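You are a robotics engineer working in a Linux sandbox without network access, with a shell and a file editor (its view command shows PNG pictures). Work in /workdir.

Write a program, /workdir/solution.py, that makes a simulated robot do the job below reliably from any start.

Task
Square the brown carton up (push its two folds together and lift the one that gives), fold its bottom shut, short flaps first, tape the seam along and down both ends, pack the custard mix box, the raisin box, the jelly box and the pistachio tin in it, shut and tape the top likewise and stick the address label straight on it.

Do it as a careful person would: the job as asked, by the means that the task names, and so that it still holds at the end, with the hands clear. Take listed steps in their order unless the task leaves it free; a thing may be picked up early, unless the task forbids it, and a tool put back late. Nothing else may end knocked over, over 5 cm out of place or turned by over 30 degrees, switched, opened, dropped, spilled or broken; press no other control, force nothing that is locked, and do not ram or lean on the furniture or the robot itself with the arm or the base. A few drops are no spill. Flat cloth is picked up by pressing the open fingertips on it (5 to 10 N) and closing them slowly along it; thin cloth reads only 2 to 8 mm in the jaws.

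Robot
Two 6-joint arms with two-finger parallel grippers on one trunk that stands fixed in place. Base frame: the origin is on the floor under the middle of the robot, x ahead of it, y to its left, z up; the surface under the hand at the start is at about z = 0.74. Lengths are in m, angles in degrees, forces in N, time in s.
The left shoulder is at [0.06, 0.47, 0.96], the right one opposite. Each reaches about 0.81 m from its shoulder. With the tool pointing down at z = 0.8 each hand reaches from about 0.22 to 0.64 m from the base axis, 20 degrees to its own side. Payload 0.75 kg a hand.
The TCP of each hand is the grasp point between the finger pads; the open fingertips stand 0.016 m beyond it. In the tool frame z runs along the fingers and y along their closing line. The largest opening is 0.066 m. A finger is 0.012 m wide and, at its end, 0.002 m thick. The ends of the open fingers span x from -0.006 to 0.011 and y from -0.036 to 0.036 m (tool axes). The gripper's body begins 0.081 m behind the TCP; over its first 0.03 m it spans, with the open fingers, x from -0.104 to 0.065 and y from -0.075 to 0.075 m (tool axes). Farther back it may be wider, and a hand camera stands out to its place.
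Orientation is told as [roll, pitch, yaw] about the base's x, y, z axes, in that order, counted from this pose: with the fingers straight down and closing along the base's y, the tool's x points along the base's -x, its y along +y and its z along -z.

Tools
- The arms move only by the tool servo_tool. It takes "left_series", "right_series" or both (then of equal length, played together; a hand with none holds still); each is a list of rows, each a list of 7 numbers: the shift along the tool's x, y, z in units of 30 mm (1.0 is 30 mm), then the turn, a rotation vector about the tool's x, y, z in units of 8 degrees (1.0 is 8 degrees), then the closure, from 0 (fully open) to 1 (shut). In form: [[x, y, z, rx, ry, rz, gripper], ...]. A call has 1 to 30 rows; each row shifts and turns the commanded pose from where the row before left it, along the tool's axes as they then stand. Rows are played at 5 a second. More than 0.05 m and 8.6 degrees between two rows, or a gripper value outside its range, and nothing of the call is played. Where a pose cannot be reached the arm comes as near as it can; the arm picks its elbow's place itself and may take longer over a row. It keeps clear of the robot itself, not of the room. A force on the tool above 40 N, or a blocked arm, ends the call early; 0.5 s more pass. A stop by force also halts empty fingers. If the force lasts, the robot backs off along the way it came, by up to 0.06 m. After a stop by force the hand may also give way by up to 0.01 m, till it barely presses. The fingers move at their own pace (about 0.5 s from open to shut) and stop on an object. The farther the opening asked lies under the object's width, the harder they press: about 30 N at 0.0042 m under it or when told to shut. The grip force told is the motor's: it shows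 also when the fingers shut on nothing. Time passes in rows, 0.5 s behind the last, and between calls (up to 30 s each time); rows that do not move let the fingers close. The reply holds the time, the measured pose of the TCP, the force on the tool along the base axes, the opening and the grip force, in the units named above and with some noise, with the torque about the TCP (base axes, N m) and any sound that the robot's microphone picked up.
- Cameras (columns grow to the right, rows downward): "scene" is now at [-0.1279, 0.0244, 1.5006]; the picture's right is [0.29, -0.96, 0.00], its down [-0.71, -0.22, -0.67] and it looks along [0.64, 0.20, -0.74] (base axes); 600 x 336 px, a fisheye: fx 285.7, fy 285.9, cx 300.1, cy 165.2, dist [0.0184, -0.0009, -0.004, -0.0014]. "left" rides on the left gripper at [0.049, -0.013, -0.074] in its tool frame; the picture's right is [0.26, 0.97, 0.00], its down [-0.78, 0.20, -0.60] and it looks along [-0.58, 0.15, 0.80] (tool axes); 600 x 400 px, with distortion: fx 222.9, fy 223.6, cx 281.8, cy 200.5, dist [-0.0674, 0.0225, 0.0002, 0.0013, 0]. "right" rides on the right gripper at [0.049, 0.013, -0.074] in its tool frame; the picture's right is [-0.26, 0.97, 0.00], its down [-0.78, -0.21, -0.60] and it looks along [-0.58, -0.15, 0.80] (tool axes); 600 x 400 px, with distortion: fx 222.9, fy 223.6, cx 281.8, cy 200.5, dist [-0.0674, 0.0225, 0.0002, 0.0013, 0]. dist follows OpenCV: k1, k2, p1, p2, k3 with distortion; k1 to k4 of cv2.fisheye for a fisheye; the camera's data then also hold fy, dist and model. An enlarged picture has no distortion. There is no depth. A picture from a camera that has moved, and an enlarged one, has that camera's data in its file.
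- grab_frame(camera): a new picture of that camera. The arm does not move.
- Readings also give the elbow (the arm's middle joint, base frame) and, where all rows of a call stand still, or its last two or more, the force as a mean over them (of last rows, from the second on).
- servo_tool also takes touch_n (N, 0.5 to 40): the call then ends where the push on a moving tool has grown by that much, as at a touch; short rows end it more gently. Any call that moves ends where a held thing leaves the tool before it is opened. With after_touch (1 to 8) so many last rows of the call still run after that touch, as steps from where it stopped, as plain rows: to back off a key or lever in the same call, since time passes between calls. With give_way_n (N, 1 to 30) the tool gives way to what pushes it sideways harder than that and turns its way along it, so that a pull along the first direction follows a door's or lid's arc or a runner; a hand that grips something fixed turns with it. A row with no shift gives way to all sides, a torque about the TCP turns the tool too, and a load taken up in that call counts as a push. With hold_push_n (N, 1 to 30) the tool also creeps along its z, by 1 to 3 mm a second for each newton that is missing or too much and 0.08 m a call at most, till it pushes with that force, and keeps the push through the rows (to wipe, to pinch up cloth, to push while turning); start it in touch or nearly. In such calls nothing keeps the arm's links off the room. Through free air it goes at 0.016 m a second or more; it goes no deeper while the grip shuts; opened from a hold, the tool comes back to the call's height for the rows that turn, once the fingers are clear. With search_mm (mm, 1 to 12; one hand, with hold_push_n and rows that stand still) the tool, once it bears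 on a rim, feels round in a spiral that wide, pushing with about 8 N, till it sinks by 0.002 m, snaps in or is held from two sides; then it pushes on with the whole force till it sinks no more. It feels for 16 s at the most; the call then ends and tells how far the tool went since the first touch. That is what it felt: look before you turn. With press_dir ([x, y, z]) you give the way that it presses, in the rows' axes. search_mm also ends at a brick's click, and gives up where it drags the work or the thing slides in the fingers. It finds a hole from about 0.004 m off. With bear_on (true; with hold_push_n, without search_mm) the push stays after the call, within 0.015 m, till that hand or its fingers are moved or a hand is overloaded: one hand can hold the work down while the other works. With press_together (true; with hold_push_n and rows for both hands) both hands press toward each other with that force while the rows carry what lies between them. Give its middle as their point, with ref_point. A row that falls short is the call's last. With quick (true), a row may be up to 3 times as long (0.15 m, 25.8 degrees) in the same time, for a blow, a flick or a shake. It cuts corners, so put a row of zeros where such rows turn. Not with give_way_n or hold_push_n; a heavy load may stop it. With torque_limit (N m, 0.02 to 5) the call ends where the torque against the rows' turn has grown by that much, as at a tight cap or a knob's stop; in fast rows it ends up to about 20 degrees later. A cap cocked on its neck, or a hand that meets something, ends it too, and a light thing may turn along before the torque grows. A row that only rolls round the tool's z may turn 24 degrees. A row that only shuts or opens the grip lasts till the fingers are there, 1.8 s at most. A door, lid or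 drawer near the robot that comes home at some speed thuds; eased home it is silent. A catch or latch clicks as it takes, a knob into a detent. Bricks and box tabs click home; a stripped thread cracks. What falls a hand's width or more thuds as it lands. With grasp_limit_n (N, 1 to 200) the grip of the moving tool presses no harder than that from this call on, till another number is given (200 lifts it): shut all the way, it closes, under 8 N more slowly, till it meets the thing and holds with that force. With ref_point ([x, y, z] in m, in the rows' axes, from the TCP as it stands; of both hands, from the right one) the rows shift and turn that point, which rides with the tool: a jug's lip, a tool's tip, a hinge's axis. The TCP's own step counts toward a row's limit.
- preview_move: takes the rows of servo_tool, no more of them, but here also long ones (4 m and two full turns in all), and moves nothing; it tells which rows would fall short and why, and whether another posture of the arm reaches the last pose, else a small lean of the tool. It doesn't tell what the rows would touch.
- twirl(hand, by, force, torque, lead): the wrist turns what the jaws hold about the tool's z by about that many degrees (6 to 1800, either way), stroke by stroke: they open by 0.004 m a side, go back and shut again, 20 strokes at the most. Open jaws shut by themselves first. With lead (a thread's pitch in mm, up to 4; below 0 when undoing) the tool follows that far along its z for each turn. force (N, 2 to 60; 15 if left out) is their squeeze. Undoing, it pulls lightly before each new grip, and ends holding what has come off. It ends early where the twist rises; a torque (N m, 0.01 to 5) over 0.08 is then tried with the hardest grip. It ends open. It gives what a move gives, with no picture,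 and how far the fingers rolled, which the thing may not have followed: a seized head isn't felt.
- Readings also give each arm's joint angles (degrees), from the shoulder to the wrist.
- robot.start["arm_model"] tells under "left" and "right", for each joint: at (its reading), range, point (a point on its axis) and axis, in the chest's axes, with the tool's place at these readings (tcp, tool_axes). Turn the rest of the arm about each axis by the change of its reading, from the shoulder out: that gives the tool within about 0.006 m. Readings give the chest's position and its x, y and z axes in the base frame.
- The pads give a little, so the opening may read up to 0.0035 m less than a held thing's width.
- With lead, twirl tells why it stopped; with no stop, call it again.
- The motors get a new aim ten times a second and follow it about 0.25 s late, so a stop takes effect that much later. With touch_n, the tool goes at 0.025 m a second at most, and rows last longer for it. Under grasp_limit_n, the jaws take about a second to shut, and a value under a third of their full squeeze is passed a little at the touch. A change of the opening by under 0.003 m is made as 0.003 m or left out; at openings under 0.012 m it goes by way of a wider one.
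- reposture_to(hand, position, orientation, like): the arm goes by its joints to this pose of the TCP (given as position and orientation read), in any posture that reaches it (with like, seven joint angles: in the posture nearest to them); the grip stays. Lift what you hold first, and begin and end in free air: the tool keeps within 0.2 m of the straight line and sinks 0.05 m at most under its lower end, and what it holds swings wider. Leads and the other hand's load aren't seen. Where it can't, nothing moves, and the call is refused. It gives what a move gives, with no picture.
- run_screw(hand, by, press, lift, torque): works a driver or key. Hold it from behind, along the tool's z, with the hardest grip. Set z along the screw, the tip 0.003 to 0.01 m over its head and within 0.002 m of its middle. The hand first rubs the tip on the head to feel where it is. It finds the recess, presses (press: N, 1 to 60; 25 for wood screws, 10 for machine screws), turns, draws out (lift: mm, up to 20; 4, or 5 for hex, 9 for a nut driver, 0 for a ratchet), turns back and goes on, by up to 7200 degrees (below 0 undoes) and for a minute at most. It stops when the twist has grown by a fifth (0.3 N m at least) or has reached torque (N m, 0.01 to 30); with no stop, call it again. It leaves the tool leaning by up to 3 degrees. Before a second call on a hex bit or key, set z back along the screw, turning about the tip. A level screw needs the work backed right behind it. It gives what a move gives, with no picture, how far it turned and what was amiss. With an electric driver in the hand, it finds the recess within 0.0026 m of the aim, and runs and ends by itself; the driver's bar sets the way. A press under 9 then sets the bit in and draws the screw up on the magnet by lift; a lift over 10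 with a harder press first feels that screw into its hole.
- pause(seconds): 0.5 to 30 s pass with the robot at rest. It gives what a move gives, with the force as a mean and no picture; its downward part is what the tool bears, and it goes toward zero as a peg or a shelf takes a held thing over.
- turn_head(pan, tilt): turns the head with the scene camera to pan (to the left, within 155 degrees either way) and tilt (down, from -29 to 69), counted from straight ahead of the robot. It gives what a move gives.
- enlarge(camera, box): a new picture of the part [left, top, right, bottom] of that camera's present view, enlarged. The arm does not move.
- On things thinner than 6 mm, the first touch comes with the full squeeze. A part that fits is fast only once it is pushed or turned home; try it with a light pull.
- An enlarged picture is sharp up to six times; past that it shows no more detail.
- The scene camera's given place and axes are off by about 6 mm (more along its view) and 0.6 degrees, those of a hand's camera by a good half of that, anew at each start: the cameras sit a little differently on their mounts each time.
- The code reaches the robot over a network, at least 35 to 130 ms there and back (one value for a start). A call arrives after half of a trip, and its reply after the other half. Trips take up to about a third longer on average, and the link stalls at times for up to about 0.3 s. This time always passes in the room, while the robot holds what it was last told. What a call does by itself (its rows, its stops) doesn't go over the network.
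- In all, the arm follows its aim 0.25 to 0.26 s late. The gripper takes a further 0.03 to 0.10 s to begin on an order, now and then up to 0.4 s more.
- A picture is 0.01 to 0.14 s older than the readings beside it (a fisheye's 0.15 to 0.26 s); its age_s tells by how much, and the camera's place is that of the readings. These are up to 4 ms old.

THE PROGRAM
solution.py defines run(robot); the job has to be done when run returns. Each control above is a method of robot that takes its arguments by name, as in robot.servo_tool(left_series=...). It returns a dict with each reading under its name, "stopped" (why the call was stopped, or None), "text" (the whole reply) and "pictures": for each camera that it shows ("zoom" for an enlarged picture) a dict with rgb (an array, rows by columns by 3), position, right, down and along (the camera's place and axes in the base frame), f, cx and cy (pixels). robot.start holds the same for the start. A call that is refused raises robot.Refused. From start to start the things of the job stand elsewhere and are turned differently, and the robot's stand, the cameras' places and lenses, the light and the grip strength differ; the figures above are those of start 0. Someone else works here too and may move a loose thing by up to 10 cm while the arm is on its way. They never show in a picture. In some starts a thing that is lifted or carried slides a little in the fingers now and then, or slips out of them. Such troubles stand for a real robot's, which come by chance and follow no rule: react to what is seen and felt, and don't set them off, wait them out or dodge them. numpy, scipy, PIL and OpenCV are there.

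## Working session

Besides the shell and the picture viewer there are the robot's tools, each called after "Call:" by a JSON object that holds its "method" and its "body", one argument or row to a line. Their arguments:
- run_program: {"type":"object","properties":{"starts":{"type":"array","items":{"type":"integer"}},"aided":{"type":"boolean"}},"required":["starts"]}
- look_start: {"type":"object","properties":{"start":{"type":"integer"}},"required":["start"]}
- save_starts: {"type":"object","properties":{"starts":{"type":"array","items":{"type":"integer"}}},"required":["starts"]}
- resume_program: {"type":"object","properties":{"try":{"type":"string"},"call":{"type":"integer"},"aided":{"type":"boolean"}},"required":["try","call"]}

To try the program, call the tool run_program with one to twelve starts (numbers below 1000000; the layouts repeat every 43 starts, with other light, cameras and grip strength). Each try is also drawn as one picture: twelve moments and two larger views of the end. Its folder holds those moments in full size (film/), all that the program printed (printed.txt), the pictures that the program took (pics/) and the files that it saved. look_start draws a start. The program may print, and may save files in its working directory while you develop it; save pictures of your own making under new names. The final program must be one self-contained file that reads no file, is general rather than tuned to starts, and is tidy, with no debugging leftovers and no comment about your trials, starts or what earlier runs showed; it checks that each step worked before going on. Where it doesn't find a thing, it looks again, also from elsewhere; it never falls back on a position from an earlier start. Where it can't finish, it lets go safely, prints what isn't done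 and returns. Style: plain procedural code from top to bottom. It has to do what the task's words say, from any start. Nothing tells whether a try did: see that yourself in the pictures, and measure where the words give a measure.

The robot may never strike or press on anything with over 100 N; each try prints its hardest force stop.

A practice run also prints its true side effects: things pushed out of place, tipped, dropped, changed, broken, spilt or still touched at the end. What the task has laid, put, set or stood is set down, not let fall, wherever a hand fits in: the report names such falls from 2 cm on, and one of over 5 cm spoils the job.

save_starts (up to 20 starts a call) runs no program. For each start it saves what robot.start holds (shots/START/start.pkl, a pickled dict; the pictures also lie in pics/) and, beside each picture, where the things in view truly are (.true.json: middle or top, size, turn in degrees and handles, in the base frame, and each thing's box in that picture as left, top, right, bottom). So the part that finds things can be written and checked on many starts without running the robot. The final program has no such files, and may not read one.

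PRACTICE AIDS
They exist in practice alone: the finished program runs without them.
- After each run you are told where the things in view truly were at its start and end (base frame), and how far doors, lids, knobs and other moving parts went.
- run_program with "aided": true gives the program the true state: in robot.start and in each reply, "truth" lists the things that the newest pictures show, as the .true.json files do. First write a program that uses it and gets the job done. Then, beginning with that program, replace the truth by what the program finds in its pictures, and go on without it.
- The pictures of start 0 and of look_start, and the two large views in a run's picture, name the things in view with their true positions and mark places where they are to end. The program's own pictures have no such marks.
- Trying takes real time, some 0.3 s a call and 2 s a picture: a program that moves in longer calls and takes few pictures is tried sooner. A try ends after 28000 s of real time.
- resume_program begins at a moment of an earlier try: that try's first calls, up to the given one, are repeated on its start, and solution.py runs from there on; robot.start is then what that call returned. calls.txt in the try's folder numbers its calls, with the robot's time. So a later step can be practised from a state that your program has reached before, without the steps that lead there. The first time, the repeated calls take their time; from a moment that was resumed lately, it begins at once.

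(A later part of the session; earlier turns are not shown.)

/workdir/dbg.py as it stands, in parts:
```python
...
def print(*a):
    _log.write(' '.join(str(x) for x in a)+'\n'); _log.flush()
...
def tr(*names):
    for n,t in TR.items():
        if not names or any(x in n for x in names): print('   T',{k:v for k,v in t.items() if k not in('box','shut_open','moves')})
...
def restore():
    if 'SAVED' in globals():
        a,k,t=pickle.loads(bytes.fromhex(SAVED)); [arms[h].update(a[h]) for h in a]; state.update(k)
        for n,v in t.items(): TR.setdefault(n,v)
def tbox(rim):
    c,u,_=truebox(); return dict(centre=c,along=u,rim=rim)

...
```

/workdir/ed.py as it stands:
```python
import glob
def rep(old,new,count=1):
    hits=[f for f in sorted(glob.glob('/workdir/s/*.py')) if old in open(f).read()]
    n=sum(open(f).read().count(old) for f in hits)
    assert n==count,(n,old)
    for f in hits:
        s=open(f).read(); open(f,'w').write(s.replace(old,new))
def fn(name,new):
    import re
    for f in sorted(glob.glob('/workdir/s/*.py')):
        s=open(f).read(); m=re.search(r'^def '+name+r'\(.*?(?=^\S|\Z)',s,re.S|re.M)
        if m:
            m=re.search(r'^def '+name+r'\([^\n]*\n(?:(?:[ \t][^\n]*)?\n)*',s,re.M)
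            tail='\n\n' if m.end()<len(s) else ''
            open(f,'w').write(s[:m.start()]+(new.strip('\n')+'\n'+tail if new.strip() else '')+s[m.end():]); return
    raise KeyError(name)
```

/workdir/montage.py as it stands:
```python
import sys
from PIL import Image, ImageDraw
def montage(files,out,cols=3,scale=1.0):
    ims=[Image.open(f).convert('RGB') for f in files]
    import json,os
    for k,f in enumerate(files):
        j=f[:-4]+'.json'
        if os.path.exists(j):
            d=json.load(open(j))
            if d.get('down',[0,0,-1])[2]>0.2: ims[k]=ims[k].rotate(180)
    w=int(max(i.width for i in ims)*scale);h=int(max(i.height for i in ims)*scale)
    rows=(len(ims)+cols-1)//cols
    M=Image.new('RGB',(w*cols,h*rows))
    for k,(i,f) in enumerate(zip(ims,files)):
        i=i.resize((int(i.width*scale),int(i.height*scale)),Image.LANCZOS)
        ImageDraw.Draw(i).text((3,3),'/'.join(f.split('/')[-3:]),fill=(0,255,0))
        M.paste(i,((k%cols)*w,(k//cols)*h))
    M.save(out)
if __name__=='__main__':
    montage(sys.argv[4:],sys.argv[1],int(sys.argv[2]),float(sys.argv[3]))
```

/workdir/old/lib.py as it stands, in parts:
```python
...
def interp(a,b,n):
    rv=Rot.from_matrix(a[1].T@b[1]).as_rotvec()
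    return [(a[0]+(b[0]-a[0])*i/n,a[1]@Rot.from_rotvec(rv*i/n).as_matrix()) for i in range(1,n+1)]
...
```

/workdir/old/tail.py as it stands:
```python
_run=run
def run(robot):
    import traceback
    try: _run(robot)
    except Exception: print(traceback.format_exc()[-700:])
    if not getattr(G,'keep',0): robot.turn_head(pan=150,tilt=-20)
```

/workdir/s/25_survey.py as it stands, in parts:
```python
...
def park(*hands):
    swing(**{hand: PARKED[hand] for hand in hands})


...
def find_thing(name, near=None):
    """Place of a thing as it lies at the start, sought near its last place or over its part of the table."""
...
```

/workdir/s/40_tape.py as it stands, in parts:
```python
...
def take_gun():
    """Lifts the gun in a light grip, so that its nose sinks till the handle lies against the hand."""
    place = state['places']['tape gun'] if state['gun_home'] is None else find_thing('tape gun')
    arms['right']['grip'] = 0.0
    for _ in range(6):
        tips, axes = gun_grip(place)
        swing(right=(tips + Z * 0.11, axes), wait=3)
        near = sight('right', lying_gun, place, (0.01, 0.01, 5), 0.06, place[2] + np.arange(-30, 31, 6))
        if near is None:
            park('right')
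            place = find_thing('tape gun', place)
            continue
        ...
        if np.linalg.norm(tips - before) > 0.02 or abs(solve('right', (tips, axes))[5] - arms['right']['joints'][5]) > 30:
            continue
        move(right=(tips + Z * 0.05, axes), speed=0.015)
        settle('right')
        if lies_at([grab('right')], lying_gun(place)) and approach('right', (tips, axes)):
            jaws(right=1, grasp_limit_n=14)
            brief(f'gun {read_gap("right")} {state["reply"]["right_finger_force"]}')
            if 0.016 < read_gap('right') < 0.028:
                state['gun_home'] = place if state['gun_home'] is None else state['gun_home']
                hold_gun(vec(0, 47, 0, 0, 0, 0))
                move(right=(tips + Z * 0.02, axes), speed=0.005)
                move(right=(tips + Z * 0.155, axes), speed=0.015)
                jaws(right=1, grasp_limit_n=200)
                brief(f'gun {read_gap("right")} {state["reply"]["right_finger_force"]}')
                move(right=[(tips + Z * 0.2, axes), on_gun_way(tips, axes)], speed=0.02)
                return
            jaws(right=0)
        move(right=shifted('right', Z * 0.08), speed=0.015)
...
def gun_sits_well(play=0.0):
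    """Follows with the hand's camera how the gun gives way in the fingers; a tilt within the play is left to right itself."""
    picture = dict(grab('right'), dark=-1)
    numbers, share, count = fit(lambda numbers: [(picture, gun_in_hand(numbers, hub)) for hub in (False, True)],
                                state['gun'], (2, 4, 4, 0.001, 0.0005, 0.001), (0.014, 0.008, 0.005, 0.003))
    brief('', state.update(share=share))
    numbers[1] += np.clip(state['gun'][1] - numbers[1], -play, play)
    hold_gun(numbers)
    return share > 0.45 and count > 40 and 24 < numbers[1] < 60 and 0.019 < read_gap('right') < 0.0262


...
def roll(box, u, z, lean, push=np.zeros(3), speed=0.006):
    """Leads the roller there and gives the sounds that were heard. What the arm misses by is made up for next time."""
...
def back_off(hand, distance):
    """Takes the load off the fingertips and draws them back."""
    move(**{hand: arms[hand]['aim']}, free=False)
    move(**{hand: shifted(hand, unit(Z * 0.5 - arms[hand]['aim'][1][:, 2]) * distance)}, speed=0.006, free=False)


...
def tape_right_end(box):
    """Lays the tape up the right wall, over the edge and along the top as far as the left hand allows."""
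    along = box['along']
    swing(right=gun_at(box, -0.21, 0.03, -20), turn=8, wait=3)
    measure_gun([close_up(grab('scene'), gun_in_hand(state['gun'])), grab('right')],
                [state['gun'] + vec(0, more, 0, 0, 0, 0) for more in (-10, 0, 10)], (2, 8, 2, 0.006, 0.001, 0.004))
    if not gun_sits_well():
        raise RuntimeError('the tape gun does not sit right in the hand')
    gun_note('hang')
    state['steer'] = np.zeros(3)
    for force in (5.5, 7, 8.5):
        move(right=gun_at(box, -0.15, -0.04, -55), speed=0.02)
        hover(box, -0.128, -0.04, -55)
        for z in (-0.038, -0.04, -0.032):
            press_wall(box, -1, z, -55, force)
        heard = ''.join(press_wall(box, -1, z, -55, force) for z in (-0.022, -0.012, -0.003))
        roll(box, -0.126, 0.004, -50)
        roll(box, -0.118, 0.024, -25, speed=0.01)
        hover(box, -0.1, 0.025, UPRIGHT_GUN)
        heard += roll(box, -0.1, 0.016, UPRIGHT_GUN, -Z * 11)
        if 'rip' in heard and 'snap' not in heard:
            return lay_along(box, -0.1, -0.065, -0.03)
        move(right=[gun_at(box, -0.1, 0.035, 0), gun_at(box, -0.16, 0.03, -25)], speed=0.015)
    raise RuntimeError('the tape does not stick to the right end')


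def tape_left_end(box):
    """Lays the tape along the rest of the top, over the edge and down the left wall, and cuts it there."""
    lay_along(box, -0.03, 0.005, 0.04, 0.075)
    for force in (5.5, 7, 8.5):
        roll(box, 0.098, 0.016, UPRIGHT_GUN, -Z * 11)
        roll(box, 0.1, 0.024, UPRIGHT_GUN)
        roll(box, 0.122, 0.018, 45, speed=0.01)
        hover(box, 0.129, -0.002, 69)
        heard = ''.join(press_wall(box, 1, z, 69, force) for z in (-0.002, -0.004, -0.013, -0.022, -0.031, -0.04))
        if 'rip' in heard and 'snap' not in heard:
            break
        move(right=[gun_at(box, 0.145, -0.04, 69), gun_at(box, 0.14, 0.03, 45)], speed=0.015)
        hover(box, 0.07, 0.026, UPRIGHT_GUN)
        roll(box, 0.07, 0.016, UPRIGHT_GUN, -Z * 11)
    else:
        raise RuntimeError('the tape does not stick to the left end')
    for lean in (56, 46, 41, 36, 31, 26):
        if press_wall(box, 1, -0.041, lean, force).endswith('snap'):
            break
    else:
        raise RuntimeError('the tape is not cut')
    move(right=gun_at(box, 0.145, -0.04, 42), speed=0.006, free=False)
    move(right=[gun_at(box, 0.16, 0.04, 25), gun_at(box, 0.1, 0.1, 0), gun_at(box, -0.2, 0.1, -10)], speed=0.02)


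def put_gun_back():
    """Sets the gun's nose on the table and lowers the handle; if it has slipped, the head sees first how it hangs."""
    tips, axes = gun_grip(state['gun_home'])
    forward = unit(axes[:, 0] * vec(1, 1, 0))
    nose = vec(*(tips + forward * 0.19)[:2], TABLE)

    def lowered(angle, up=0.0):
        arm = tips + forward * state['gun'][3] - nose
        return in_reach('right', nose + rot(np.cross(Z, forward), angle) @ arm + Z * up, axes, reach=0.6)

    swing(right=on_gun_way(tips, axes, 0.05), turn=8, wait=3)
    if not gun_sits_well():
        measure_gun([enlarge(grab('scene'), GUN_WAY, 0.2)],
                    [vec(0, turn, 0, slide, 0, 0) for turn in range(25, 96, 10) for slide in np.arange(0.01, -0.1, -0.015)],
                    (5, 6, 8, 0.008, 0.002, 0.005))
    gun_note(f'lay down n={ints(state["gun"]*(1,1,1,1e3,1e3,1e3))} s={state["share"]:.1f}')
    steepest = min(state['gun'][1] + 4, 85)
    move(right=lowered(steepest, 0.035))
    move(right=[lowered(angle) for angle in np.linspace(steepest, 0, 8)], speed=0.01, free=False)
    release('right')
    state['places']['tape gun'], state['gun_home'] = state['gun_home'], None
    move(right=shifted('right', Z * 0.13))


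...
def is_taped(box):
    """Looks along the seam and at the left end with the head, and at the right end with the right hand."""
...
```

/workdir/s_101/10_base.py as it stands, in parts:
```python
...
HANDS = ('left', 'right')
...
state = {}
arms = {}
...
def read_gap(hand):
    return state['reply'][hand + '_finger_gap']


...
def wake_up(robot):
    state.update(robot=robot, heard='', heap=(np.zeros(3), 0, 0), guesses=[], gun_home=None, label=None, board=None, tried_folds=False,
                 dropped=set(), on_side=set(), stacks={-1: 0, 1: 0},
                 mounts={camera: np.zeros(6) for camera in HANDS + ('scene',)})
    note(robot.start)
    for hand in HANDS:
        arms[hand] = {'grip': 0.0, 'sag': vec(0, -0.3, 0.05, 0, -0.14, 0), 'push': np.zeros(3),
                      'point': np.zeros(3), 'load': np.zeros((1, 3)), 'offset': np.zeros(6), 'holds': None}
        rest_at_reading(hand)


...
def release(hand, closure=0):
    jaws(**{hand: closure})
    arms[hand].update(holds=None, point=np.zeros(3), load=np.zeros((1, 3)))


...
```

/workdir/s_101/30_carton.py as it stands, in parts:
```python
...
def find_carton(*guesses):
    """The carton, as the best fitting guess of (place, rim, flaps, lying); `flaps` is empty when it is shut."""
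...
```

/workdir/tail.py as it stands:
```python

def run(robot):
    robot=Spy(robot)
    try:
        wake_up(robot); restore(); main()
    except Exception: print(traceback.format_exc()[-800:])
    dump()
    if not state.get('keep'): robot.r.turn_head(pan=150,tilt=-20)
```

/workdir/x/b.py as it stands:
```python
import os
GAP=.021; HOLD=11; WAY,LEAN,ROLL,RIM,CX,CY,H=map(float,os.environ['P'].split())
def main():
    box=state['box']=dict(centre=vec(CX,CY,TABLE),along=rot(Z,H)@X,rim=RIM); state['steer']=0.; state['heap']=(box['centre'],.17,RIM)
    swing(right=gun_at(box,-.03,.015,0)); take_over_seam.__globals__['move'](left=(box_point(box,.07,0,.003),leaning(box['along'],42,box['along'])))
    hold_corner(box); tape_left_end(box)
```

```bash
cd /workdir && grep -c "" runs/107_*/log.txt; grep -n "TROUBLE\|lay down\|hang\|True\|False\|==\| T \|tape " runs/107_*/log.txt | cut -c1-230; sed -n 1,50p runs/107_*/log.txt | cut -c1-150
```

```text
200
2:[6] lay down n=-1,91,-2,-38,0,1 s=0.2 true=-245,-105,-52 dR=0,-1,2 c=376,-211
3:True None [ 0.5109 -0.7725 23.1217]
4:   T {'name': 'red tape gun', 'centre': [0.524, -0.77, 0.769], 'size': [0.307, 0.125, 0.058], 'yaw': 22.0, 'tilt': 0, 'foot_top_z': [0.74, 0.798], 'handles': [[0.444, -0.821, 0.769]]}
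5:== 3 shut and tape the bottom [19] t=461.2
18:[53] hang true=-216,-9,26 dR=-1,1,0 c=377,-210
52:[129] lay down n=1,44,-2,1,-2,1 s=0.8 true=-187,3,55 dR=2,1,0 c=378,-211
54:  tape 0.41 [1.2 1.2 1.2 1.2 1.2 1.2 1.2 1.2 1.3 1.2 1.2 1.3 1.3 1.3]
55:  tape 0.48 [0.8 0.8 0.8 0.5 0.5]
56:  tape 0.5 [1. 1. 1. 1. 1.]
57:TROUBLE [144] shut and tape the bottom: the tape leaves part of the seam bare shut_and_tape:1995<attempt:2076
68:[183] hang true=-215,-16,30 dR=1,1,0 c=379,-210
103:[261] lay down n=2,43,-1,2,-1,-2 s=0.8 true=-184,7,65 dR=0,1,0 c=379,-211
105:  tape 0.42 [1.2 1.2 1.2 1.3 1.2 1.2 1.3 1.2 1.2 1.2 1.2 1.3 1.2 1.3]
106:  tape 0.5 [0.8 0.8 0.8 0.5 0.4]
107:  tape 0.49 [1. 1. 1. 1. 1.]
108:TROUBLE [276] shut and tape the bottom: the tape leaves part of the seam bare shut_and_tape:1995<attempt:2076
119:[315] hang true=-211,34,23 dR=-2,-1,0 c=380,-212
147:TROUBLE [374] shut and tape the bottom: the tape gun has slipped in the fingers roll:1487<press_wall:1527<<genexpr>:1572<tape_left_end:1572<shut_and_tape:1989
148:[379] lay down n=2,48,-1,-1,0,29 s=0.8 true=-202,-27,27 dR=0,0,0 c=380,-213
161:[422] hang true=-213,-22,27 dR=-1,0,0 c=380,-213
194:[496] lay down n=3,39,-2,-1,-2,-4 s=0.7 true=-181,14,70 dR=-3,3,0 c=381,-213
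196:  tape 0.41 [1.2 1.2 1.2 1.2 1.3 1.2 1.3 1.2 1.2 1.3 1.3 1.2 1.2 1.3]
197:  tape 0.49 [0.9 0.8 0.8 0.8 0.8]
198:  tape 0.49 [1. 1. 1. 1. 1.]
200:== END [511] t=1215.4
[6] seen 1 scene -1470,90715 [-1.7 -0.   0.   0. ] 0.00 0
[6] lay down n=-1,91,-2,-38,0,1 s=0.2 true=-245,-105,-52 dR=0,-1,2 c=376,-211
True None [ 0.5109 -0.7725 23.1217]
   T {'name': 'red tape gun', 'centre': [0.524, -0.77, 0.769], 'size': [0.307, 0.125, 0.058], 'yaw': 22.0, 'tilt': 0, 'foot_top_z': [0.74, 0.798], 'ha
== 3 shut and tape the bottom [19] t=461.2
[21] seen 2 scene 382,-211 [121.7  -1.1] 0.83 177
[23] seen 3 scene 382,-210 [122.   -1.3  78.5  80.2  81.6  81.3] 0.80 231
[25] seen 4 scene 382,-211 [121.7  -1.1] 0.83 177
[25] stands l=90 r=90 f=90 b=90 w=89.8 c=376,-211,916 -58 |l 330,500,259 e0,0,-1 F0,0,0 |r 298,-639,257 e-2,1,-3 F-1,1,-1
[27] l=90 r=90 f=90 b=90 w=89.8 c=380,-208,916 -58 |r 386,-215,184 e2,0,0 F2,0,22
[35] seen 5 scene 382,-210 [121.8  -1.8] 0.75 132
[37] seen 6 right 525,-769 [22.] 0.87 104
  lies [-0.4 -0.3] 0.71 77
[44] gun 0.022 12.0 |l 343,-151,190 e-2,0,6 F-2,2,24 |r 493,-798,7 e-2,2,-3 F2,-1,5
[47] gun 0.0217 32.1 |r 493,-800,162 e-2,0,-3 F0,0,-6
[52] seen 7 scene -121,45723 [ 0.  0. -0.  0.] 0.00 0
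[52] seen 8 right -121,45723 [ 0.  0. -0.  0.] 0.00 0
[53] hang true=-216,-9,26 dR=-1,1,0 c=377,-210
[56] -0.128 -0.040 L-55 F0.0  -127,-3,-42 g21.7 n=0,44,0,2,0,1 s=0.7 st=0,1,1 true=-128,-3,-45 dR=-1,0,0 c=377,-210
[58] -0.122 -0.038 L-55 F5.5 rip -120,-2,-39 g22.0 n=0,44,0,2,0,1 s=0.7 st=0,1,1 true=-121,-1,-42 dR=0,1,0 c=377,-210
[60] -0.122 -0.040 L-55 F5.5  -120,-2,-39 g21.7 n=0,44,0,3,0,0 s=0.8 st=0,2,0 true=-122,0,-43 dR=0,1,1 c=377,-210
[62] -0.122 -0.032 L-55 F5.5  -121,-1,-35 g21.7 n=0,44,1,2,0,0 s=0.7 st=0,3,2 true=-121,1,-37 dR=-1,1,0 c=377,-210
[64] -0.122 -0.022 L-55 F5.5 rip -120,0,-22 g21.7 n=0,44,1,2,1,1 s=0.7 st=0,3,2 true=-121,0,-25 dR=-1,0,0 c=377,-210
[66] -0.122 -0.012 L-55 F5.5 rip -120,-1,-13 g22.0 n=0,44,1,2,0,0 s=0.7 st=0,3,2 true=-121,0,-15 dR=0,1,0 c=377,-210
[68] -0.122 -0.003 L-55 F5.5  -120,1,-3 g22.0 n=0,44,1,3,1,1 s=0.8 st=0,3,2 true=-121,2,-7 dR=0,1,0 c=377,-210
[70] -0.126 0.004 L-50 F0.0  -124,3,5 g22.0 n=0,44,1,3,0,1 s=0.7 st=-2,2,2 true=-126,5,1 dR=0,1,0 c=377,-210
[72] -0.118 0.024 L-25 F0.0  -115,2,26 g22.0 n=1,45,1,2,0,0 s=0.8 st=-3,1,0 true=-117,-1,24 dR=-3,0,0 c=377,-210
[74] -0.100 0.025 L9 F0.0  -93,-3,23 g21.7 n=1,45,0,2,0,1 s=0.8 st=-7,3,1 true=-97,-3,21 dR=0,0,0 c=377,-210
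[76] -0.100 0.025 L9 F0.0  -99,-2,23 g21.7 n=1,45,0,2,-1,1 s=0.9 st=-7,4,3 true=-102,-4,20 dR=-4,1,0 c=377,-210
[78] -0.100 0.016 L9 F11.0 rip -99,0,16 g21.7 n=1,45,-1,2,-1,1 s=0.8 st=-6,4,3 true=-102,-7,14 dR=-3,0,0 c=378,-210
[80] -0.065 0.016 L9 F11.0 rip -70,-6,16 g21.7 n=1,45,-1,2,-1,1 s=0.8 st=-3,8,3 true=-72,-8,15 dR=0,0,0 c=377,-210
[82] -0.070 0.024 L9 F0.0 rip -63,-3,20 g21.7 n=1,44,-1,2,-1,1 s=0.8 st=-7,8,6 true=-66,-5,18 dR=-2,1,0 c=377,-210
[84] -0.065 0.024 L9 F0.0  -64,4,28 g21.7 n=1,44,-1,2,-1,1 s=0.8 st=-7,6,3 true=-66,3,26 dR=-2,1,0 c=377,-210
[86] -0.065 0.016 L9 F11.0  -63,-2,16 g21.7 n=1,44,-1,2,-1,1 s=0.8 st=-9,7,3 true=-66,-3,15 dR=-1,1,0 c=377,-210
[88] -0.030 0.016 L9 F11.0 rip -41,0,16 g21.7 n=1,44,-1,2,-1,1 s=0.8 st=-2,7,3 true=-42,1,14 dR=-1,1,0 c=377,-210
[94] 0.005 0.016 L9 F11.0 rip -1,0,16 g21.7 n=1,44,-1,2,-1,1 s=0.8 st=1,7,3 true=-4,1,14 dR=0,1,0 c=377,-210
[96] 0.040 0.016 L9 F11.0 rip 37,0,16 g21.7 n=1,44,-1,3,-1,1 s=0.8 st=3,7,3 true=35,2,15 dR=-1,1,0 c=377,-210
[98] 0.075 0.016 L9 F11.0 rip 73,1,16 g21.7 n=1,44,-1,2,-1,1 s=0.9 st=5,6,3 true=69,2,15 dR=0,1,0 c=377,-210
[100] 0.098 0.016 L9 F11.0 rip 96,0,16 g21.7 n=1,44,-1,3,-1,1 s=0.8 st=5,6,3 true=91,1,14 dR=0,1,1 c=377,-210
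[102] 0.100 0.024 L9 F0.0  110,-3,19 g21.7 n=1,44,-1,2,-1,1 s=0.8 st=0,8,6 true=105,-5,18 dR=-2,1,1 c=377,-210
[104] 0.122 0.018 L45 F0.0  126,4,14 g21.7 n=1,45,0,2,-1,1 s=0.6 st=-5,8,9 true=124,-4,14 dR=-2,-1,0 c=377,-210
[106] 0.129 -0.002 L69 F0.0  126,5,-7 g21.7 n=2,46,0,1,-1,1 s=0.6 st=-4,7,13 true=127,-5,-9 dR=-2,-1,-1 c=377,-210
[108] 0.129 -0.002 L69 F0.0  127,3,-3 g21.7 n=2,46,0,1,-1,1 s=0.6 st=-3,5,14 true=127,-6,-6 dR=-2,-1,-2 c=377,-210
[110] 0.122 -0.002 L69 F5.5 rip 119,1,-6 g22.0 n=2,47,-1,0,-1,0 s=0.6 st=-3,6,15 true=120,-11,-8 dR=-2,-2,-1 c=378,-210
[112] 0.122 -0.004 L69 F5.5  118,1,-4 g22.0 n=1,47,-1,0,-1,1 s=0.6 st=-3,6,14 true=122,-12,-8 dR=-1,-3,-2 c=378,-210
[114] 0.122 -0.013 L69 F5.5  117,0,-8 g22.0 n=2,48,0,0,-1,0 s=0.6 st=-3,7,12 true=120,-13,-12 dR=-2,-3,-2 c=378,-210
[116] 0.122 -0.022 L69 F5.5  117,1,-22 g22.0 n=2,48,-1,0,-1,1 s=0.6 st=-3,7,12 true=121,-13,-26 dR=-2,-3,-2 c=378,-210
[118] 0.122 -0.031 L69 F5.5  117,0,-33 g22.0 n=2,48,-1,0,-1,0 s=0.6 st=-3,6,13 true=121,-15,-36 dR=-2,-3,-2 c=378,-210
[120] 0.122 -0.040 L69 F5.5  117,0,-38 g22.0 n=2,48,-1,0,-1,1 s=0.6 st=-3,6,11 true=122,-14,-40 dR=-2,-3,-2 c=378,-211
[122] 0.122 -0.041 L56 F5.5  117,-5,-44 g22.0 n=1,47,-1,0,-1,1 s=0.6 st=-3,7,12 true=123,-16,-46 dR=-1,-2,-2 c=378,-211
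```

```bash
cd /workdir && sed -n '50,57p;90,108p;136,149p;180,198p' runs/107_*/log.txt | cut -c1-150; ls runs/107_*/pics | awk -F_ '$1>=136 && $1<=146' | tr '\n' ' '; cat lastpics.sh
```

```text
[122] 0.122 -0.041 L56 F5.5  117,-5,-44 g22.0 n=1,47,-1,0,-1,1 s=0.6 st=-3,7,12 true=123,-16,-46 dR=-1,-2,-2 c=378,-211
[124] 0.122 -0.041 L46 F5.5 snap 116,-2,-41 g22.4 n=1,47,-2,0,-1,1 s=0.6 st=-3,9,11 true=121,-11,-42 dR=-1,-2,-2 c=378,-211
[129] lay down n=1,44,-2,1,-2,1 s=0.8 true=-187,3,55 dR=2,1,0 c=378,-211
[139] seen 9 scene 383,-211 [122.   -1.1] 0.85 180
  tape 0.41 [1.2 1.2 1.2 1.2 1.2 1.2 1.2 1.2 1.3 1.2 1.2 1.3 1.3 1.3]
  tape 0.48 [0.8 0.8 0.8 0.5 0.5]
  tape 0.5 [1. 1. 1. 1. 1.]
TROUBLE [144] shut and tape the bottom: the tape leaves part of the seam bare shut_and_tape:1995<attempt:2076
[232] 0.100 0.024 L9 F0.0  112,-4,19 g21.7 n=1,42,-1,4,-1,-2 s=0.8 st=-5,8,5 true=110,-6,17 dR=0,1,0 c=378,-210
[234] 0.122 0.018 L45 F0.0  123,4,12 g21.7 n=1,43,0,4,-1,-3 s=0.6 st=-8,9,9 true=122,-5,10 dR=-1,-1,-1 c=378,-210
[236] 0.129 -0.002 L69 F0.0  126,3,-8 g21.7 n=2,44,1,3,-1,-3 s=0.6 st=-7,8,13 true=126,-7,-11 dR=-1,-2,-2 c=378,-210
[238] 0.129 -0.002 L69 F0.0  126,3,-4 g21.7 n=2,44,1,2,-1,-3 s=0.6 st=-6,8,15 true=127,-8,-6 dR=-2,-2,-2 c=378,-210
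[240] 0.129 -0.002 L69 F0.0  128,2,-1 g21.7 n=2,45,1,2,-1,-2 s=0.6 st=-6,7,14 true=129,-10,-4 dR=-1,-2,-2 c=378,-210
[242] 0.122 -0.002 L69 F5.5 rip 118,-1,-7 g22.0 n=2,45,0,2,-1,-2 s=0.6 st=-6,7,15 true=122,-14,-10 dR=-2,-3,-2 c=379,-211
[244] 0.122 -0.004 L69 F5.5  117,0,-7 g22.0 n=2,45,0,2,-1,-2 s=0.6 st=-6,7,15 true=121,-13,-10 dR=-2,-2,-2 c=379,-211
[246] 0.122 -0.013 L69 F5.5  117,1,-14 g22.0 n=2,45,-1,1,-1,-2 s=0.6 st=-6,7,15 true=121,-14,-18 dR=-2,-3,-2 c=379,-211
[248] 0.122 -0.022 L69 F5.5  117,0,-19 g22.0 n=2,45,-1,1,-1,-3 s=0.6 st=-6,7,13 true=122,-16,-24 dR=-2,-3,-3 c=379,-211
[250] 0.122 -0.031 L69 F5.5  116,-1,-29 g22.0 n=2,45,-1,2,-1,-2 s=0.6 st=-6,8,12 true=122,-15,-33 dR=-1,-3,-2 c=379,-211
[252] 0.122 -0.040 L69 F5.5  116,-1,-40 g22.0 n=2,45,-1,2,-1,-3 s=0.6 st=-6,8,12 true=122,-16,-45 dR=-1,-3,-2 c=379,-211
[254] 0.122 -0.041 L56 F5.5  116,-6,-43 g22.0 n=1,44,-1,2,-2,-2 s=0.6 st=-6,9,13 true=122,-17,-45 dR=-1,-2,-2 c=379,-211
[256] 0.122 -0.041 L46 F5.5 snap 117,-2,-41 g22.0 n=1,43,-2,2,-2,-2 s=0.6 st=-6,10,11 true=121,-13,-42 dR=-1,-2,-2 c=379,-211
[261] lay down n=2,43,-1,2,-1,-2 s=0.8 true=-184,7,65 dR=0,1,0 c=379,-211
[271] seen 15 scene 384,-211 [122.2  -1.2] 0.86 181
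  tape 0.42 [1.2 1.2 1.2 1.3 1.2 1.2 1.3 1.2 1.2 1.2 1.2 1.3 1.2 1.3]
  tape 0.5 [0.8 0.8 0.8 0.5 0.4]
  tape 0.49 [1. 1. 1. 1. 1.]
TROUBLE [276] shut and tape the bottom: the tape leaves part of the seam bare shut_and_tape:1995<attempt:2076
[350] -0.030 0.016 L9 F11.0 rip -37,0,16 g21.7 n=1,53,-1,-1,0,28 s=0.8 st=-2,9,3 true=-39,1,15 dR=0,1,0 c=380,-212
[356] 0.005 0.016 L9 F11.0 rip 2,0,16 g21.7 n=1,53,-1,0,0,28 s=0.7 st=0,8,3 true=1,2,15 dR=1,1,0 c=380,-212
[358] 0.040 0.016 L9 F11.0 rip, rip 38,0,16 g21.7 n=1,53,-1,0,0,28 s=0.7 st=1,9,3 true=36,1,15 dR=-1,1,0 c=380,-212
[360] 0.075 0.016 L9 F11.0 rip 76,0,16 g21.7 n=1,53,-1,0,0,28 s=0.7 st=1,8,3 true=73,1,15 dR=1,1,0 c=380,-212
[362] 0.098 0.016 L9 F11.0 rip 97,0,16 g21.7 n=1,53,-1,0,0,28 s=0.7 st=2,8,3 true=93,-1,14 dR=-3,1,0 c=380,-212
[364] 0.100 0.024 L9 F0.0  106,2,19 g21.7 n=1,54,-1,0,0,28 s=0.7 st=-2,9,6 true=103,1,18 dR=1,0,0 c=380,-212
[366] 0.122 0.018 L45 F0.0  126,1,16 g21.7 n=1,54,0,0,0,28 s=0.6 st=-5,8,7 true=122,-4,16 dR=-1,0,0 c=380,-212
[368] 0.129 -0.002 L69 F0.0  128,2,-6 g21.7 n=1,54,0,0,0,28 s=0.7 st=-5,7,10 true=126,-3,-6 dR=0,0,-1 c=380,-212
[370] 0.129 -0.002 L69 F0.0  128,2,-4 g21.7 n=1,54,0,0,0,28 s=0.7 st=-4,6,11 true=125,-2,-4 dR=0,0,0 c=380,-212
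[372] 0.122 -0.002 L69 F5.5 rip 124,11,-16 g22.4 n=0,57,-6,0,0,29 s=0.5 st=-4,6,11 true=121,-3,-16 dR=-4,-2,0 c=380,-212
[374] 0.122 -0.004 L69 F5.5  124,4,-9 g22.8 n=-1,57,-7,0,-1,30 s=0.4 st=-4,5,13 true=122,-8,-9 dR=-5,-1,0 c=380,-213
TROUBLE [374] shut and tape the bottom: the tape gun has slipped in the fingers roll:1487<press_wall:1527<<genexpr>:1572<tape_left_end:1572<shut_and_t
[379] lay down n=2,48,-1,-1,0,29 s=0.8 true=-202,-27,27 dR=0,0,0 c=380,-213
[392] seen 21 scene 386,-212 [122.3  -1.3] 0.85 180
[465] 0.100 0.024 L9 F0.0  113,-6,21 g21.7 n=1,39,0,2,-1,-4 s=0.7 st=-4,8,5 true=110,-8,19 dR=-2,1,0 c=381,-213
[467] 0.122 0.018 L45 F0.0  125,3,11 g21.7 n=1,40,0,1,-1,-4 s=0.6 st=-7,9,9 true=123,-4,10 dR=-2,-1,-1 c=381,-213
[469] 0.129 -0.002 L69 F0.0  127,0,-9 g21.7 n=2,39,0,1,-1,-4 s=0.6 st=-6,7,13 true=125,-5,-9 dR=-2,0,0 c=381,-213
[471] 0.129 -0.002 L69 F0.0  127,3,-3 g21.7 n=2,40,0,0,-1,-4 s=0.6 st=-5,7,15 true=126,-5,-5 dR=-2,-1,-1 c=381,-213
[473] 0.129 -0.002 L69 F0.0  127,4,-1 g21.7 n=2,40,0,0,-2,-4 s=0.6 st=-5,5,14 true=128,-5,-3 dR=-3,-1,-1 c=381,-213
[475] 0.129 -0.002 L69 F0.0  128,2,-1 g21.7 n=2,40,0,0,-2,-4 s=0.6 st=-4,4,14 true=128,-8,-3 dR=-2,-1,-1 c=381,-213
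[477] 0.122 -0.002 L69 F5.5 rip 120,0,-9 g22.0 n=2,40,-2,-1,-2,-4 s=0.6 st=-4,5,15 true=122,-11,-12 dR=-2,-2,-2 c=381,-213
[479] 0.122 -0.004 L69 F5.5  122,-3,-10 g22.0 n=2,39,-3,-1,-2,-4 s=0.6 st=-4,5,15 true=120,-11,-10 dR=-3,-1,0 c=381,-213
[481] 0.122 -0.013 L69 F5.5  119,-5,-16 g22.4 n=3,38,-5,-1,-2,-4 s=0.5 st=-4,6,15 true=121,-17,-19 dR=-1,-2,-1 c=381,-213
[483] 0.122 -0.022 L69 F5.5  122,-11,-25 g22.4 n=3,34,-7,-1,-2,-4 s=0.6 st=-4,7,14 true=121,-18,-26 dR=-1,-1,-1 c=381,-213
[485] 0.122 -0.031 L69 F5.1  124,-10,-37 g23.2 n=4,30,-9,-1,-1,-3 s=0.6 st=-4,7,15 true=122,-17,-37 dR=1,-1,0 c=381,-213
[487] 0.122 -0.040 L69 F2.8 rip 124,-3,-43 g23.2 n=4,30,-9,-1,-2,-3 s=0.6 st=-4,8,15 true=122,-8,-44 dR=0,0,-1 c=381,-213
[489] 0.122 -0.041 L56 F2.8  124,-2,-40 g23.2 n=4,29,-10,-1,-2,-3 s=0.6 st=-4,9,14 true=120,-7,-40 dR=0,0,0 c=381,-213
[491] 0.122 -0.041 L46 F2.8 snap 128,-2,-38 g23.2 n=5,29,-10,-1,-2,-3 s=0.6 st=-4,9,12 true=126,-5,-38 dR=0,0,0 c=381,-213
[496] lay down n=3,39,-2,-1,-2,-4 s=0.7 true=-181,14,70 dR=-3,3,0 c=381,-213
[506] seen 28 scene 387,-212 [122.3  -1.4] 0.85 179
  tape 0.41 [1.2 1.2 1.2 1.2 1.3 1.2 1.3 1.2 1.2 1.3 1.3 1.2 1.2 1.3]
  tape 0.49 [0.9 0.8 0.8 0.8 0.8]
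  tape 0.49 [1. 1. 1. 1. 1.]
#!/bin/bash
# lastpics.sh RUN CALL N: files of the last N pictures (no plain scene) taken up to that call
python3 - "$@" <<'P'
import sys,glob,json,re
run,call,n=sys.argv[1],int(sys.argv[2]),int(sys.argv[3])
calls=[l.split() for l in open(f'/workdir/runs/{run}/calls.txt') if l[0].isdigit()]
k=sum(1 for c in calls if int(c[0])<=call and c[-1] in('grab_frame','enlarge'))
fs=[f for f in sorted(glob.glob(f'/workdir/runs/{run}/pics/*.png'),key=lambda f:int(f.split('/')[-1].split('_')[0])) if not f.split('/')[-1].startswith('000')]
print(' '.join([f for f in fs[:k] if 'scene' not in f][-n:]))
P
```

```bash
cd /workdir && python3 montage.py v/m.png 2 1 $(./lastpics.sh 107_start45 139 1) $(./lastpics.sh 107_start45 271 1) $(./lastpics.sh 107_start45 506 1) $(./lastpics.sh 107_start45 120 1); ./lastpics.sh 107_start45 139 1
```

```text
/workdir/runs/107_start45/pics/439_right.png
```

View /workdir/v/m.png

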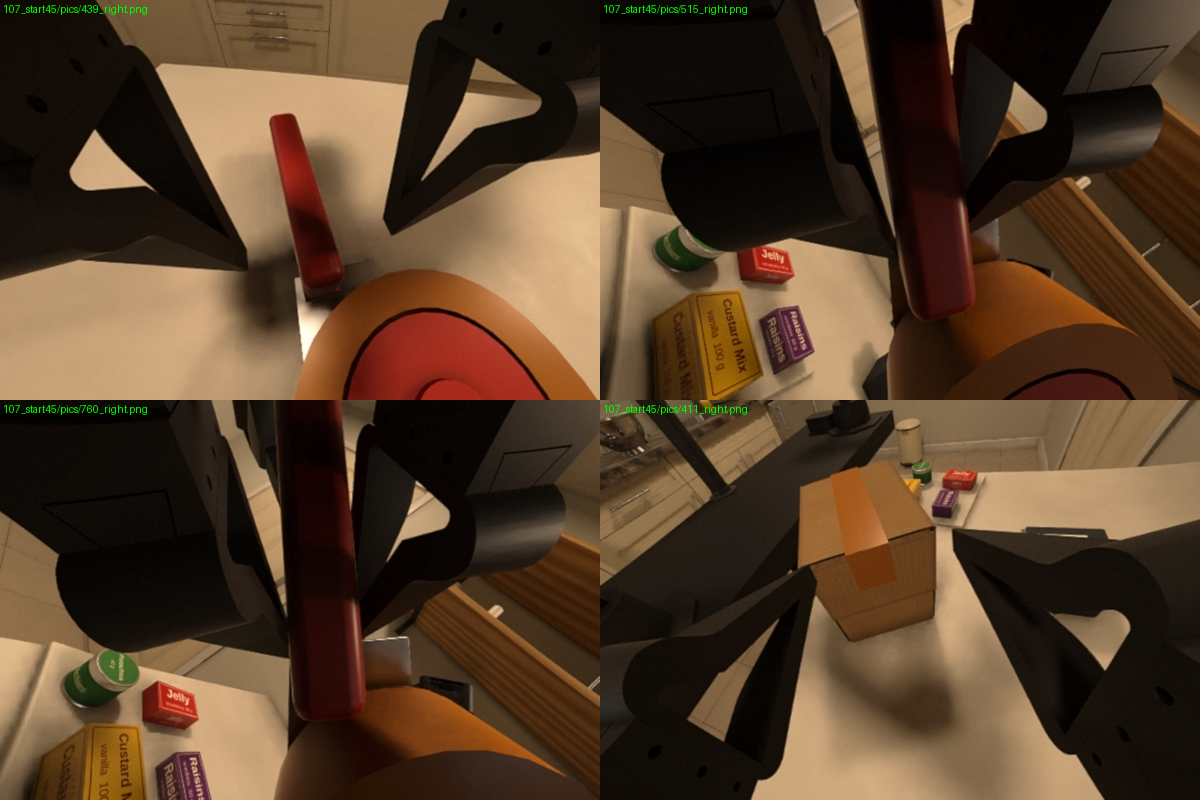

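```bash
cd /workdir && python3 montage.py v/m.png 3 0.8 runs/107_start45/seen_09.jpg runs/107_start45/seen_15.jpg runs/107_start45/seen_28.jpg; python3 -c "
import cv2;print(cv2.imread('runs/107_start45/seen_09.jpg').shape)"
```

```text
(600, 600, 3)
```

View /workdir/v/m.png

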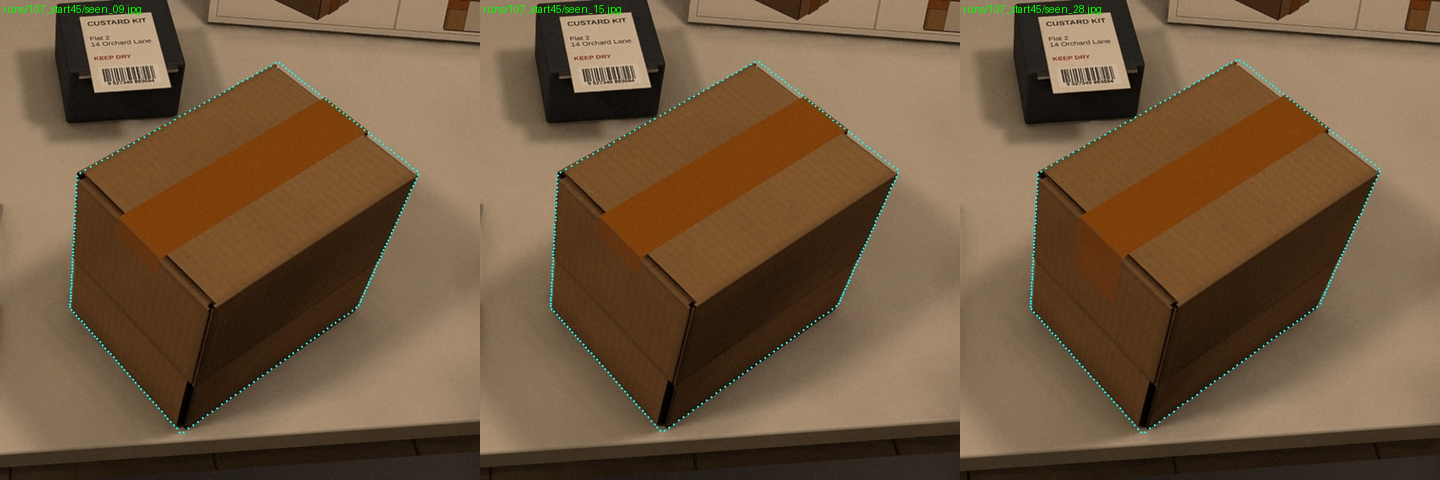

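```bash
cd /workdir && sed -n '/^def roll(/,/^def put_gun_back/p' s_101/40_tape.py; grep -h -A0 "^\[.*\] 0.12[24] " runs/101_start44/log.txt runs/101_start52/log.txt | cut -c1-120 | head -40
```

```text
def roll(box, u, z, lean, push=np.zeros(3), speed=0.006):
    """Leads the roller there, steering it back to the seam, and gives the sounds that were heard."""
    state['heard'] = ''
    tips, axes = gun_at(box, u, z, lean)
    move(right=(tips + np.cross(box['along'], Z) * state['steer'], axes), speed=speed, free=False, push={'right': push})
    state['steer'] = np.clip(state['steer'] - 0.5 * roller_place(box)[1], -0.01, 0.01)
    gun_note(f'{u} {z} {state["heard"]} {ints(roller_place(box)*1000)} g{read_gap("right")*1000:.1f}')
    return state['heard']


def lay_along(box, *stages):
    """Rolls over the top, by (place, lean). Where no tape comes off the roll, it goes back and presses harder."""
    for (start, first_lean), (end, lean) in zip(stages, stages[1:]):
        for force in (12, 16, 20):
            if 'rip' in roll(box, end, 0.015, lean, box['along'] * (end < 0) - Z * force):
                break
            roll(box, end, 0.022, lean)
            roll(box, start, 0.022, first_lean)
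            roll(box, start, 0.015, first_lean, -Z * (force + 4))
        else:
            raise RuntimeError('the tape does not stick to the seam')


def hold_corner(box):
    """The left hand makes way for the gun and presses on the far left corner instead."""
    way = rot(Z, -47) @ box['along']

    def corner(z, out=0.0):
        return box_point(box, 0.06, 0.06, z) + way * out, leaning(way, 62, way)

    back_off('left', 0.018)
    arms['left']['grip'] = 0.8
    move(left=[corner(0.03, 0.03), corner(0.015)], speed=0.015)
    move(left=corner(0.004), speed=0.005, free=False, push={'left': -Z * 12})


def back_off(hand, distance):
    """Takes the load off the fingertips and draws them back."""
    move(**{hand: arms[hand]['aim']}, free=False)
    move(**{hand: shifted(hand, unit(Z * 0.5 - arms[hand]['aim'][1][:, 2]) * distance)}, speed=0.006, free=False)


def press_wall(box, end, z, lean, force, speed=0.004):
    """Presses the roller on an end wall; less hard where the grip is weak, or the gun would twist out of it."""
    strength = np.clip((state['reply']['right_finger_force'] - 7) / 20, 0.65, 1)
    return roll(box, 0.122 * end, z, lean, -box['along'] * end * force * strength, speed)


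def dab(box, end, z, lean, force):
    """Presses the roller anew on an end wall, which sticks the tape better than rolling does."""
    return roll(box, 0.124 * end, z, lean) + press_wall(box, end, z, lean, force)


def lay_on_end(box, end, heights, lean):
    """Rolls over an end wall from height to height, again and harder while too little tape comes off the roll."""
    heard = ''
    for force, enough in ((8, 2), (10, 1), (12, 1)):
        for z in heights:
            if z != heights[0]:
                heard += press_wall(box, end, z, lean, 6, 0.006)
            heard += dab(box, end, z, lean, force)
        if heard.count('rip') >= enough:
            return heard
    raise RuntimeError('the tape does not stick to the end of the carton')


def tape_right_end(box):
    along = box['along']
    swing(right=gun_at(box, -0.21, 0.03, -20), turn=8, wait=3)
    measure_gun()
    gun_note('hang')
    move(right=gun_at(box, -0.14, -0.044, -55), speed=0.02)
    settle('right')
    state['steer'] = 0.0
    lay_on_end(box, -1, (-0.044, -0.022, 0), -55)
    for u, z, lean, push in ((-0.118, 0.016, -38, along * 4), (-0.1, 0.026, -20, along),
                             (-0.096, 0.024, -10, along), (-0.096, 0.015, -5, along * 2 - Z * 11)):
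        roll(box, u, z, lean, push)
    lay_along(box, (-0.096, -5), (-0.062, 0), (-0.03, 0))


def tape_left_end(box):
    lay_along(box, (-0.03, 0), (0.01, 10), (0.045, 15), (0.08, 22))
    for u, z, lean, force in ((0.092, 0.015, 35, 7), (0.106, 0.012, 52, 4), (0.122, 0, 62, 2)):
        roll(box, u, z, lean, -Z * force)
    for top in (-0.008, -0.014, -0.02, -0.026):
        roll(box, 0.126, top, 69)
        if roller_place(box)[2] < -0.005:
            break
    heard = lay_on_end(box, 1, (top, top - 0.017, top - 0.034), 69)
    for lean, force in ((56, 6), (46, 6), (41, 7), (36, 8), (31, 9), (36, 11), (26, 11)):
        if 'snap' not in heard:
            heard = dab(box, 1, top - 0.04, lean, force) if force > 7 else press_wall(box, 1, top - 0.038, lean, force)
    if 'snap' not in heard:
        raise RuntimeError('the tape is not cut')
    roll(box, 0.145, top - 0.034, 42)
    move(right=[gun_at(box, 0.16, 0.04, 25), gun_at(box, 0.1, 0.1, 0), gun_at(box, -0.2, 0.1, -10)], speed=0.02)


def put_gun_back():
[193] 0.122 0  132,3,-9 g21.7 true=132,-4,-9 dR=0,-1,0 c=376,-213
--
[195] 0.124 -0.008  128,1,-14 g21.7 true=128,-4,-15 dR=0,-1,-1 c=376,-213
[196] 0.122 -0.008 rip 118,1,-12 g22.0 true=121,-1,-15 dR=0,-1,-1 c=376,-213
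[197] 0.122 -0.025  117,1,-25 g22.0 true=120,-3,-28 dR=0,-1,-2 c=376,-213
[198] 0.124 -0.025  130,-1,-26 g22.0 true=133,-5,-31 dR=-1,-1,-2 c=376,-213
[199] 0.122 -0.025  115,1,-28 g22.0 true=120,-3,-32 dR=-1,-1,-2 c=378,-215
[200] 0.122 -0.042 rip 115,1,-39 g22.0 true=121,-4,-45 dR=0,-1,-2 c=378,-214
[201] 0.124 -0.042  128,-1,-43 g22.0 true=135,-6,-49 dR=-1,-1,-3 c=378,-214
[202] 0.122 -0.042  113,2,-44 g22.0 true=119,0,-48 dR=0,0,-2 c=380,-215
[203] 0.122 -0.046  112,-1,-45 g22.0 true=121,-4,-50 dR=0,-1,-2 c=380,-215
[204] 0.122 -0.046  112,-2,-44 g22.0 true=121,-5,-47 dR=0,-1,-2 c=380,-215
[205] 0.122 -0.046 snap 112,-2,-44 g22.0 true=122,-5,-46 dR=0,0,-2 c=380,-215
--
[587] 0.122 0  130,0,-17 g21.7 true=135,-2,-19 dR=0,-1,-1 c=371,-214
--
[589] 0.124 -0.008  127,2,-23 g21.7 true=131,1,-25 dR=-1,0,-1 c=371,-214
[590] 0.122 -0.008 rip 115,0,-20 g22.0 true=121,-2,-25 dR=-1,0,-2 c=371,-214
[591] 0.122 -0.025  113,0,-32 g22.0 true=119,-1,-37 dR=-1,0,-2 c=371,-214
[592] 0.124 -0.025  128,-3,-35 g22.0 true=136,-3,-41 dR=-1,0,-2 c=371,-214
[593] 0.122 -0.025 rip 112,1,-37 g22.0 true=120,0,-44 dR=-1,0,-3 c=371,-214
[594] 0.122 -0.042 snap, rip 112,1,-49 g22.0 true=120,0,-55 dR=-1,0,-3 c=371,-214
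[595] 0.124 -0.042  127,-1,-51 g22.0 true=134,-3,-56 dR=-1,0,-2 c=371,-214
[596] 0.122 -0.042  111,2,-54 g22.0 true=118,-1,-60 dR=-1,-1,-3 c=371,-214
--
[192] 0.122 0  133,3,-5 g21.8 true=131,-5,-4 dR=0,-1,1 c=383,-215
--
[194] 0.124 -0.008  130,2,-9 g21.8 true=129,-6,-8 dR=-1,-1,1 c=383,-215
[195] 0.122 -0.008 rip 118,2,-7 g22.1 true=121,-7,-9 dR=0,-1,0 c=384,-216
[196] 0.122 -0.025 rip 117,-1,-20 g22.1 true=123,-10,-25 dR=0,-1,-2 c=384,-216
[197] 0.124 -0.025  129,-2,-22 g22.1 true=133,-9,-26 dR=-1,-1,-1 c=384,-216
[198] 0.122 -0.025  115,1,-24 g22.1 true=122,-6,-28 dR=-1,-1,-1 c=386,-218
[199] 0.122 -0.042  115,1,-36 g22.1 true=123,-5,-41 dR=-1,-1,-2 c=386,-218
[200] 0.124 -0.042  128,-1,-39 g22.1 true=134,-6,-42 dR=-1,0,-1 c=386,-218
[201] 0.122 -0.042 rip 113,2,-41 g22.1 true=121,-6,-44 dR=-1,-1,-1 c=388,-218
[202] 0.122 -0.046  112,0,-42 g22.1 true=121,-4,-47 dR=0,0,-1 c=388,-218
[203] 0.122 -0.046  111,0,-40 g22.1 true=120,-7,-44 dR=-2,-1,-1 c=388,-218
[204] 0.122 -0.046 snap 112,-2,-40 g22.1 true=124,-8,-44 dR=-1,-1,-2 c=388,-219
--
[557] 0.122 0  138,2,-10 g21.8 true=140,-4,-10 dR=0,-1,0 c=374,-209
```

```bash
cd /workdir && cat > /tmp/e.py <<'EOF'
from ed import *
fn('press_wall','''
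def press_wall(box, end, z, lean, usual):
    """Presses the roller on an end wall: harder each time, but less hard as the gun twists in the fingers."""
    force = min(max(np.linalg.norm(arms['right']['push']) + 1.3, usual),
                usual * np.interp(abs(state['gun'][2]), (2, 4, 6.5, 8.5), (1.6, 1, 1, 0.5)))
    return roll(box, 0.122 * end, z, lean, -box['along'] * end * force, 0.004)
''')
rep('for force in (5.5, 7, 8.5):','for force in (5.5, 6.5, 7.5):',2)
rep('''        heard = ''.join(press_wall(box, 1, z, 69, force) for z in (-0.002, -0.004, -0.013, -0.022, -0.031, -0.04))
        if 'rip' in heard and 'snap' not in heard:
''','''        heard = [press_wall(box, 1, z, 69, force) for z in (-0.002, -0.004, -0.013, -0.022, -0.031, -0.04)]
        if 'rip' in ''.join(heard[2:]) and 'snap' not in ''.join(heard):
''')
rep('''    return share > 0.45 and count > 40 and 24 < numbers[1] < 60 and 0.019 < read_gap('right') < 0.0262''',
'''    return (share > 0.35 and count > 40 and 24 < numbers[1] < 60 and np.linalg.norm(numbers[3:]) < 0.016
            and 0.019 < read_gap('right') < 0.0262)''')
rep('''    place = state['places']['tape gun'] if state['gun_home'] is None else find_thing('tape gun')
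''','''    place = state['places']['tape gun'] if 'tape gun' in state['places'] else find_thing('tape gun')
''')
rep('''                state['gun_home'] = place if state['gun_home'] is None else state['gun_home']
''','''                state.setdefault('gun_home', place)
                state['places'].pop('tape gun', None)
''')
rep(" gun_home=None,","")
rep('''    state['places']['tape gun'], state['gun_home'] = state['gun_home'], None
''','''    state['places']['tape gun'] = state['gun_home']
''')
rep('''        arm = tips + forward * state['gun'][3] - nose
''','''        arm = tips + forward * state['gun'][3] + Z * max(state['gun'][5] - 0.004, 0) - nose
''')
EOF
PYTHONPATH=.:$PYTHONPATH python3 /tmp/e.py; grep -n "gun_home" s/*.py; cat > x/q.py <<'EOF'
def main():
    box=state['box']
    tape_left_end(box)
    put_gun_back()
    back_off('left', 0.05)
    release('left')
    park(*HANDS)
    print(is_taped(find_carton((box['place'], box['rim'], (), False))))
    tr('tape gun')
    state['keep']=True
EOF
./b.py k,q 107_start45 92
```

```text
s/40_tape.py:55:                state.setdefault('gun_home', place)
s/40_tape.py:229:    tips, axes = gun_grip(state['gun_home'])
s/40_tape.py:247:    state['places']['tape gun'] = state['gun_home']
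resume 107_start45 318
```

```bash
cd /workdir && python3 - <<'EOF'
s=open('dbg.py').read()
s=s.replace("        for n,v in t.items(): TR.setdefault(n,v)\n","        for n,v in t.items(): TR.setdefault(n,v)\n        if state.get('gun_home') is None: state.pop('gun_home',None)\n")
open('dbg.py','w').write(s)
EOF
./b.py k,q 107_start45 92
```

```text
resume 107_start45 318
```

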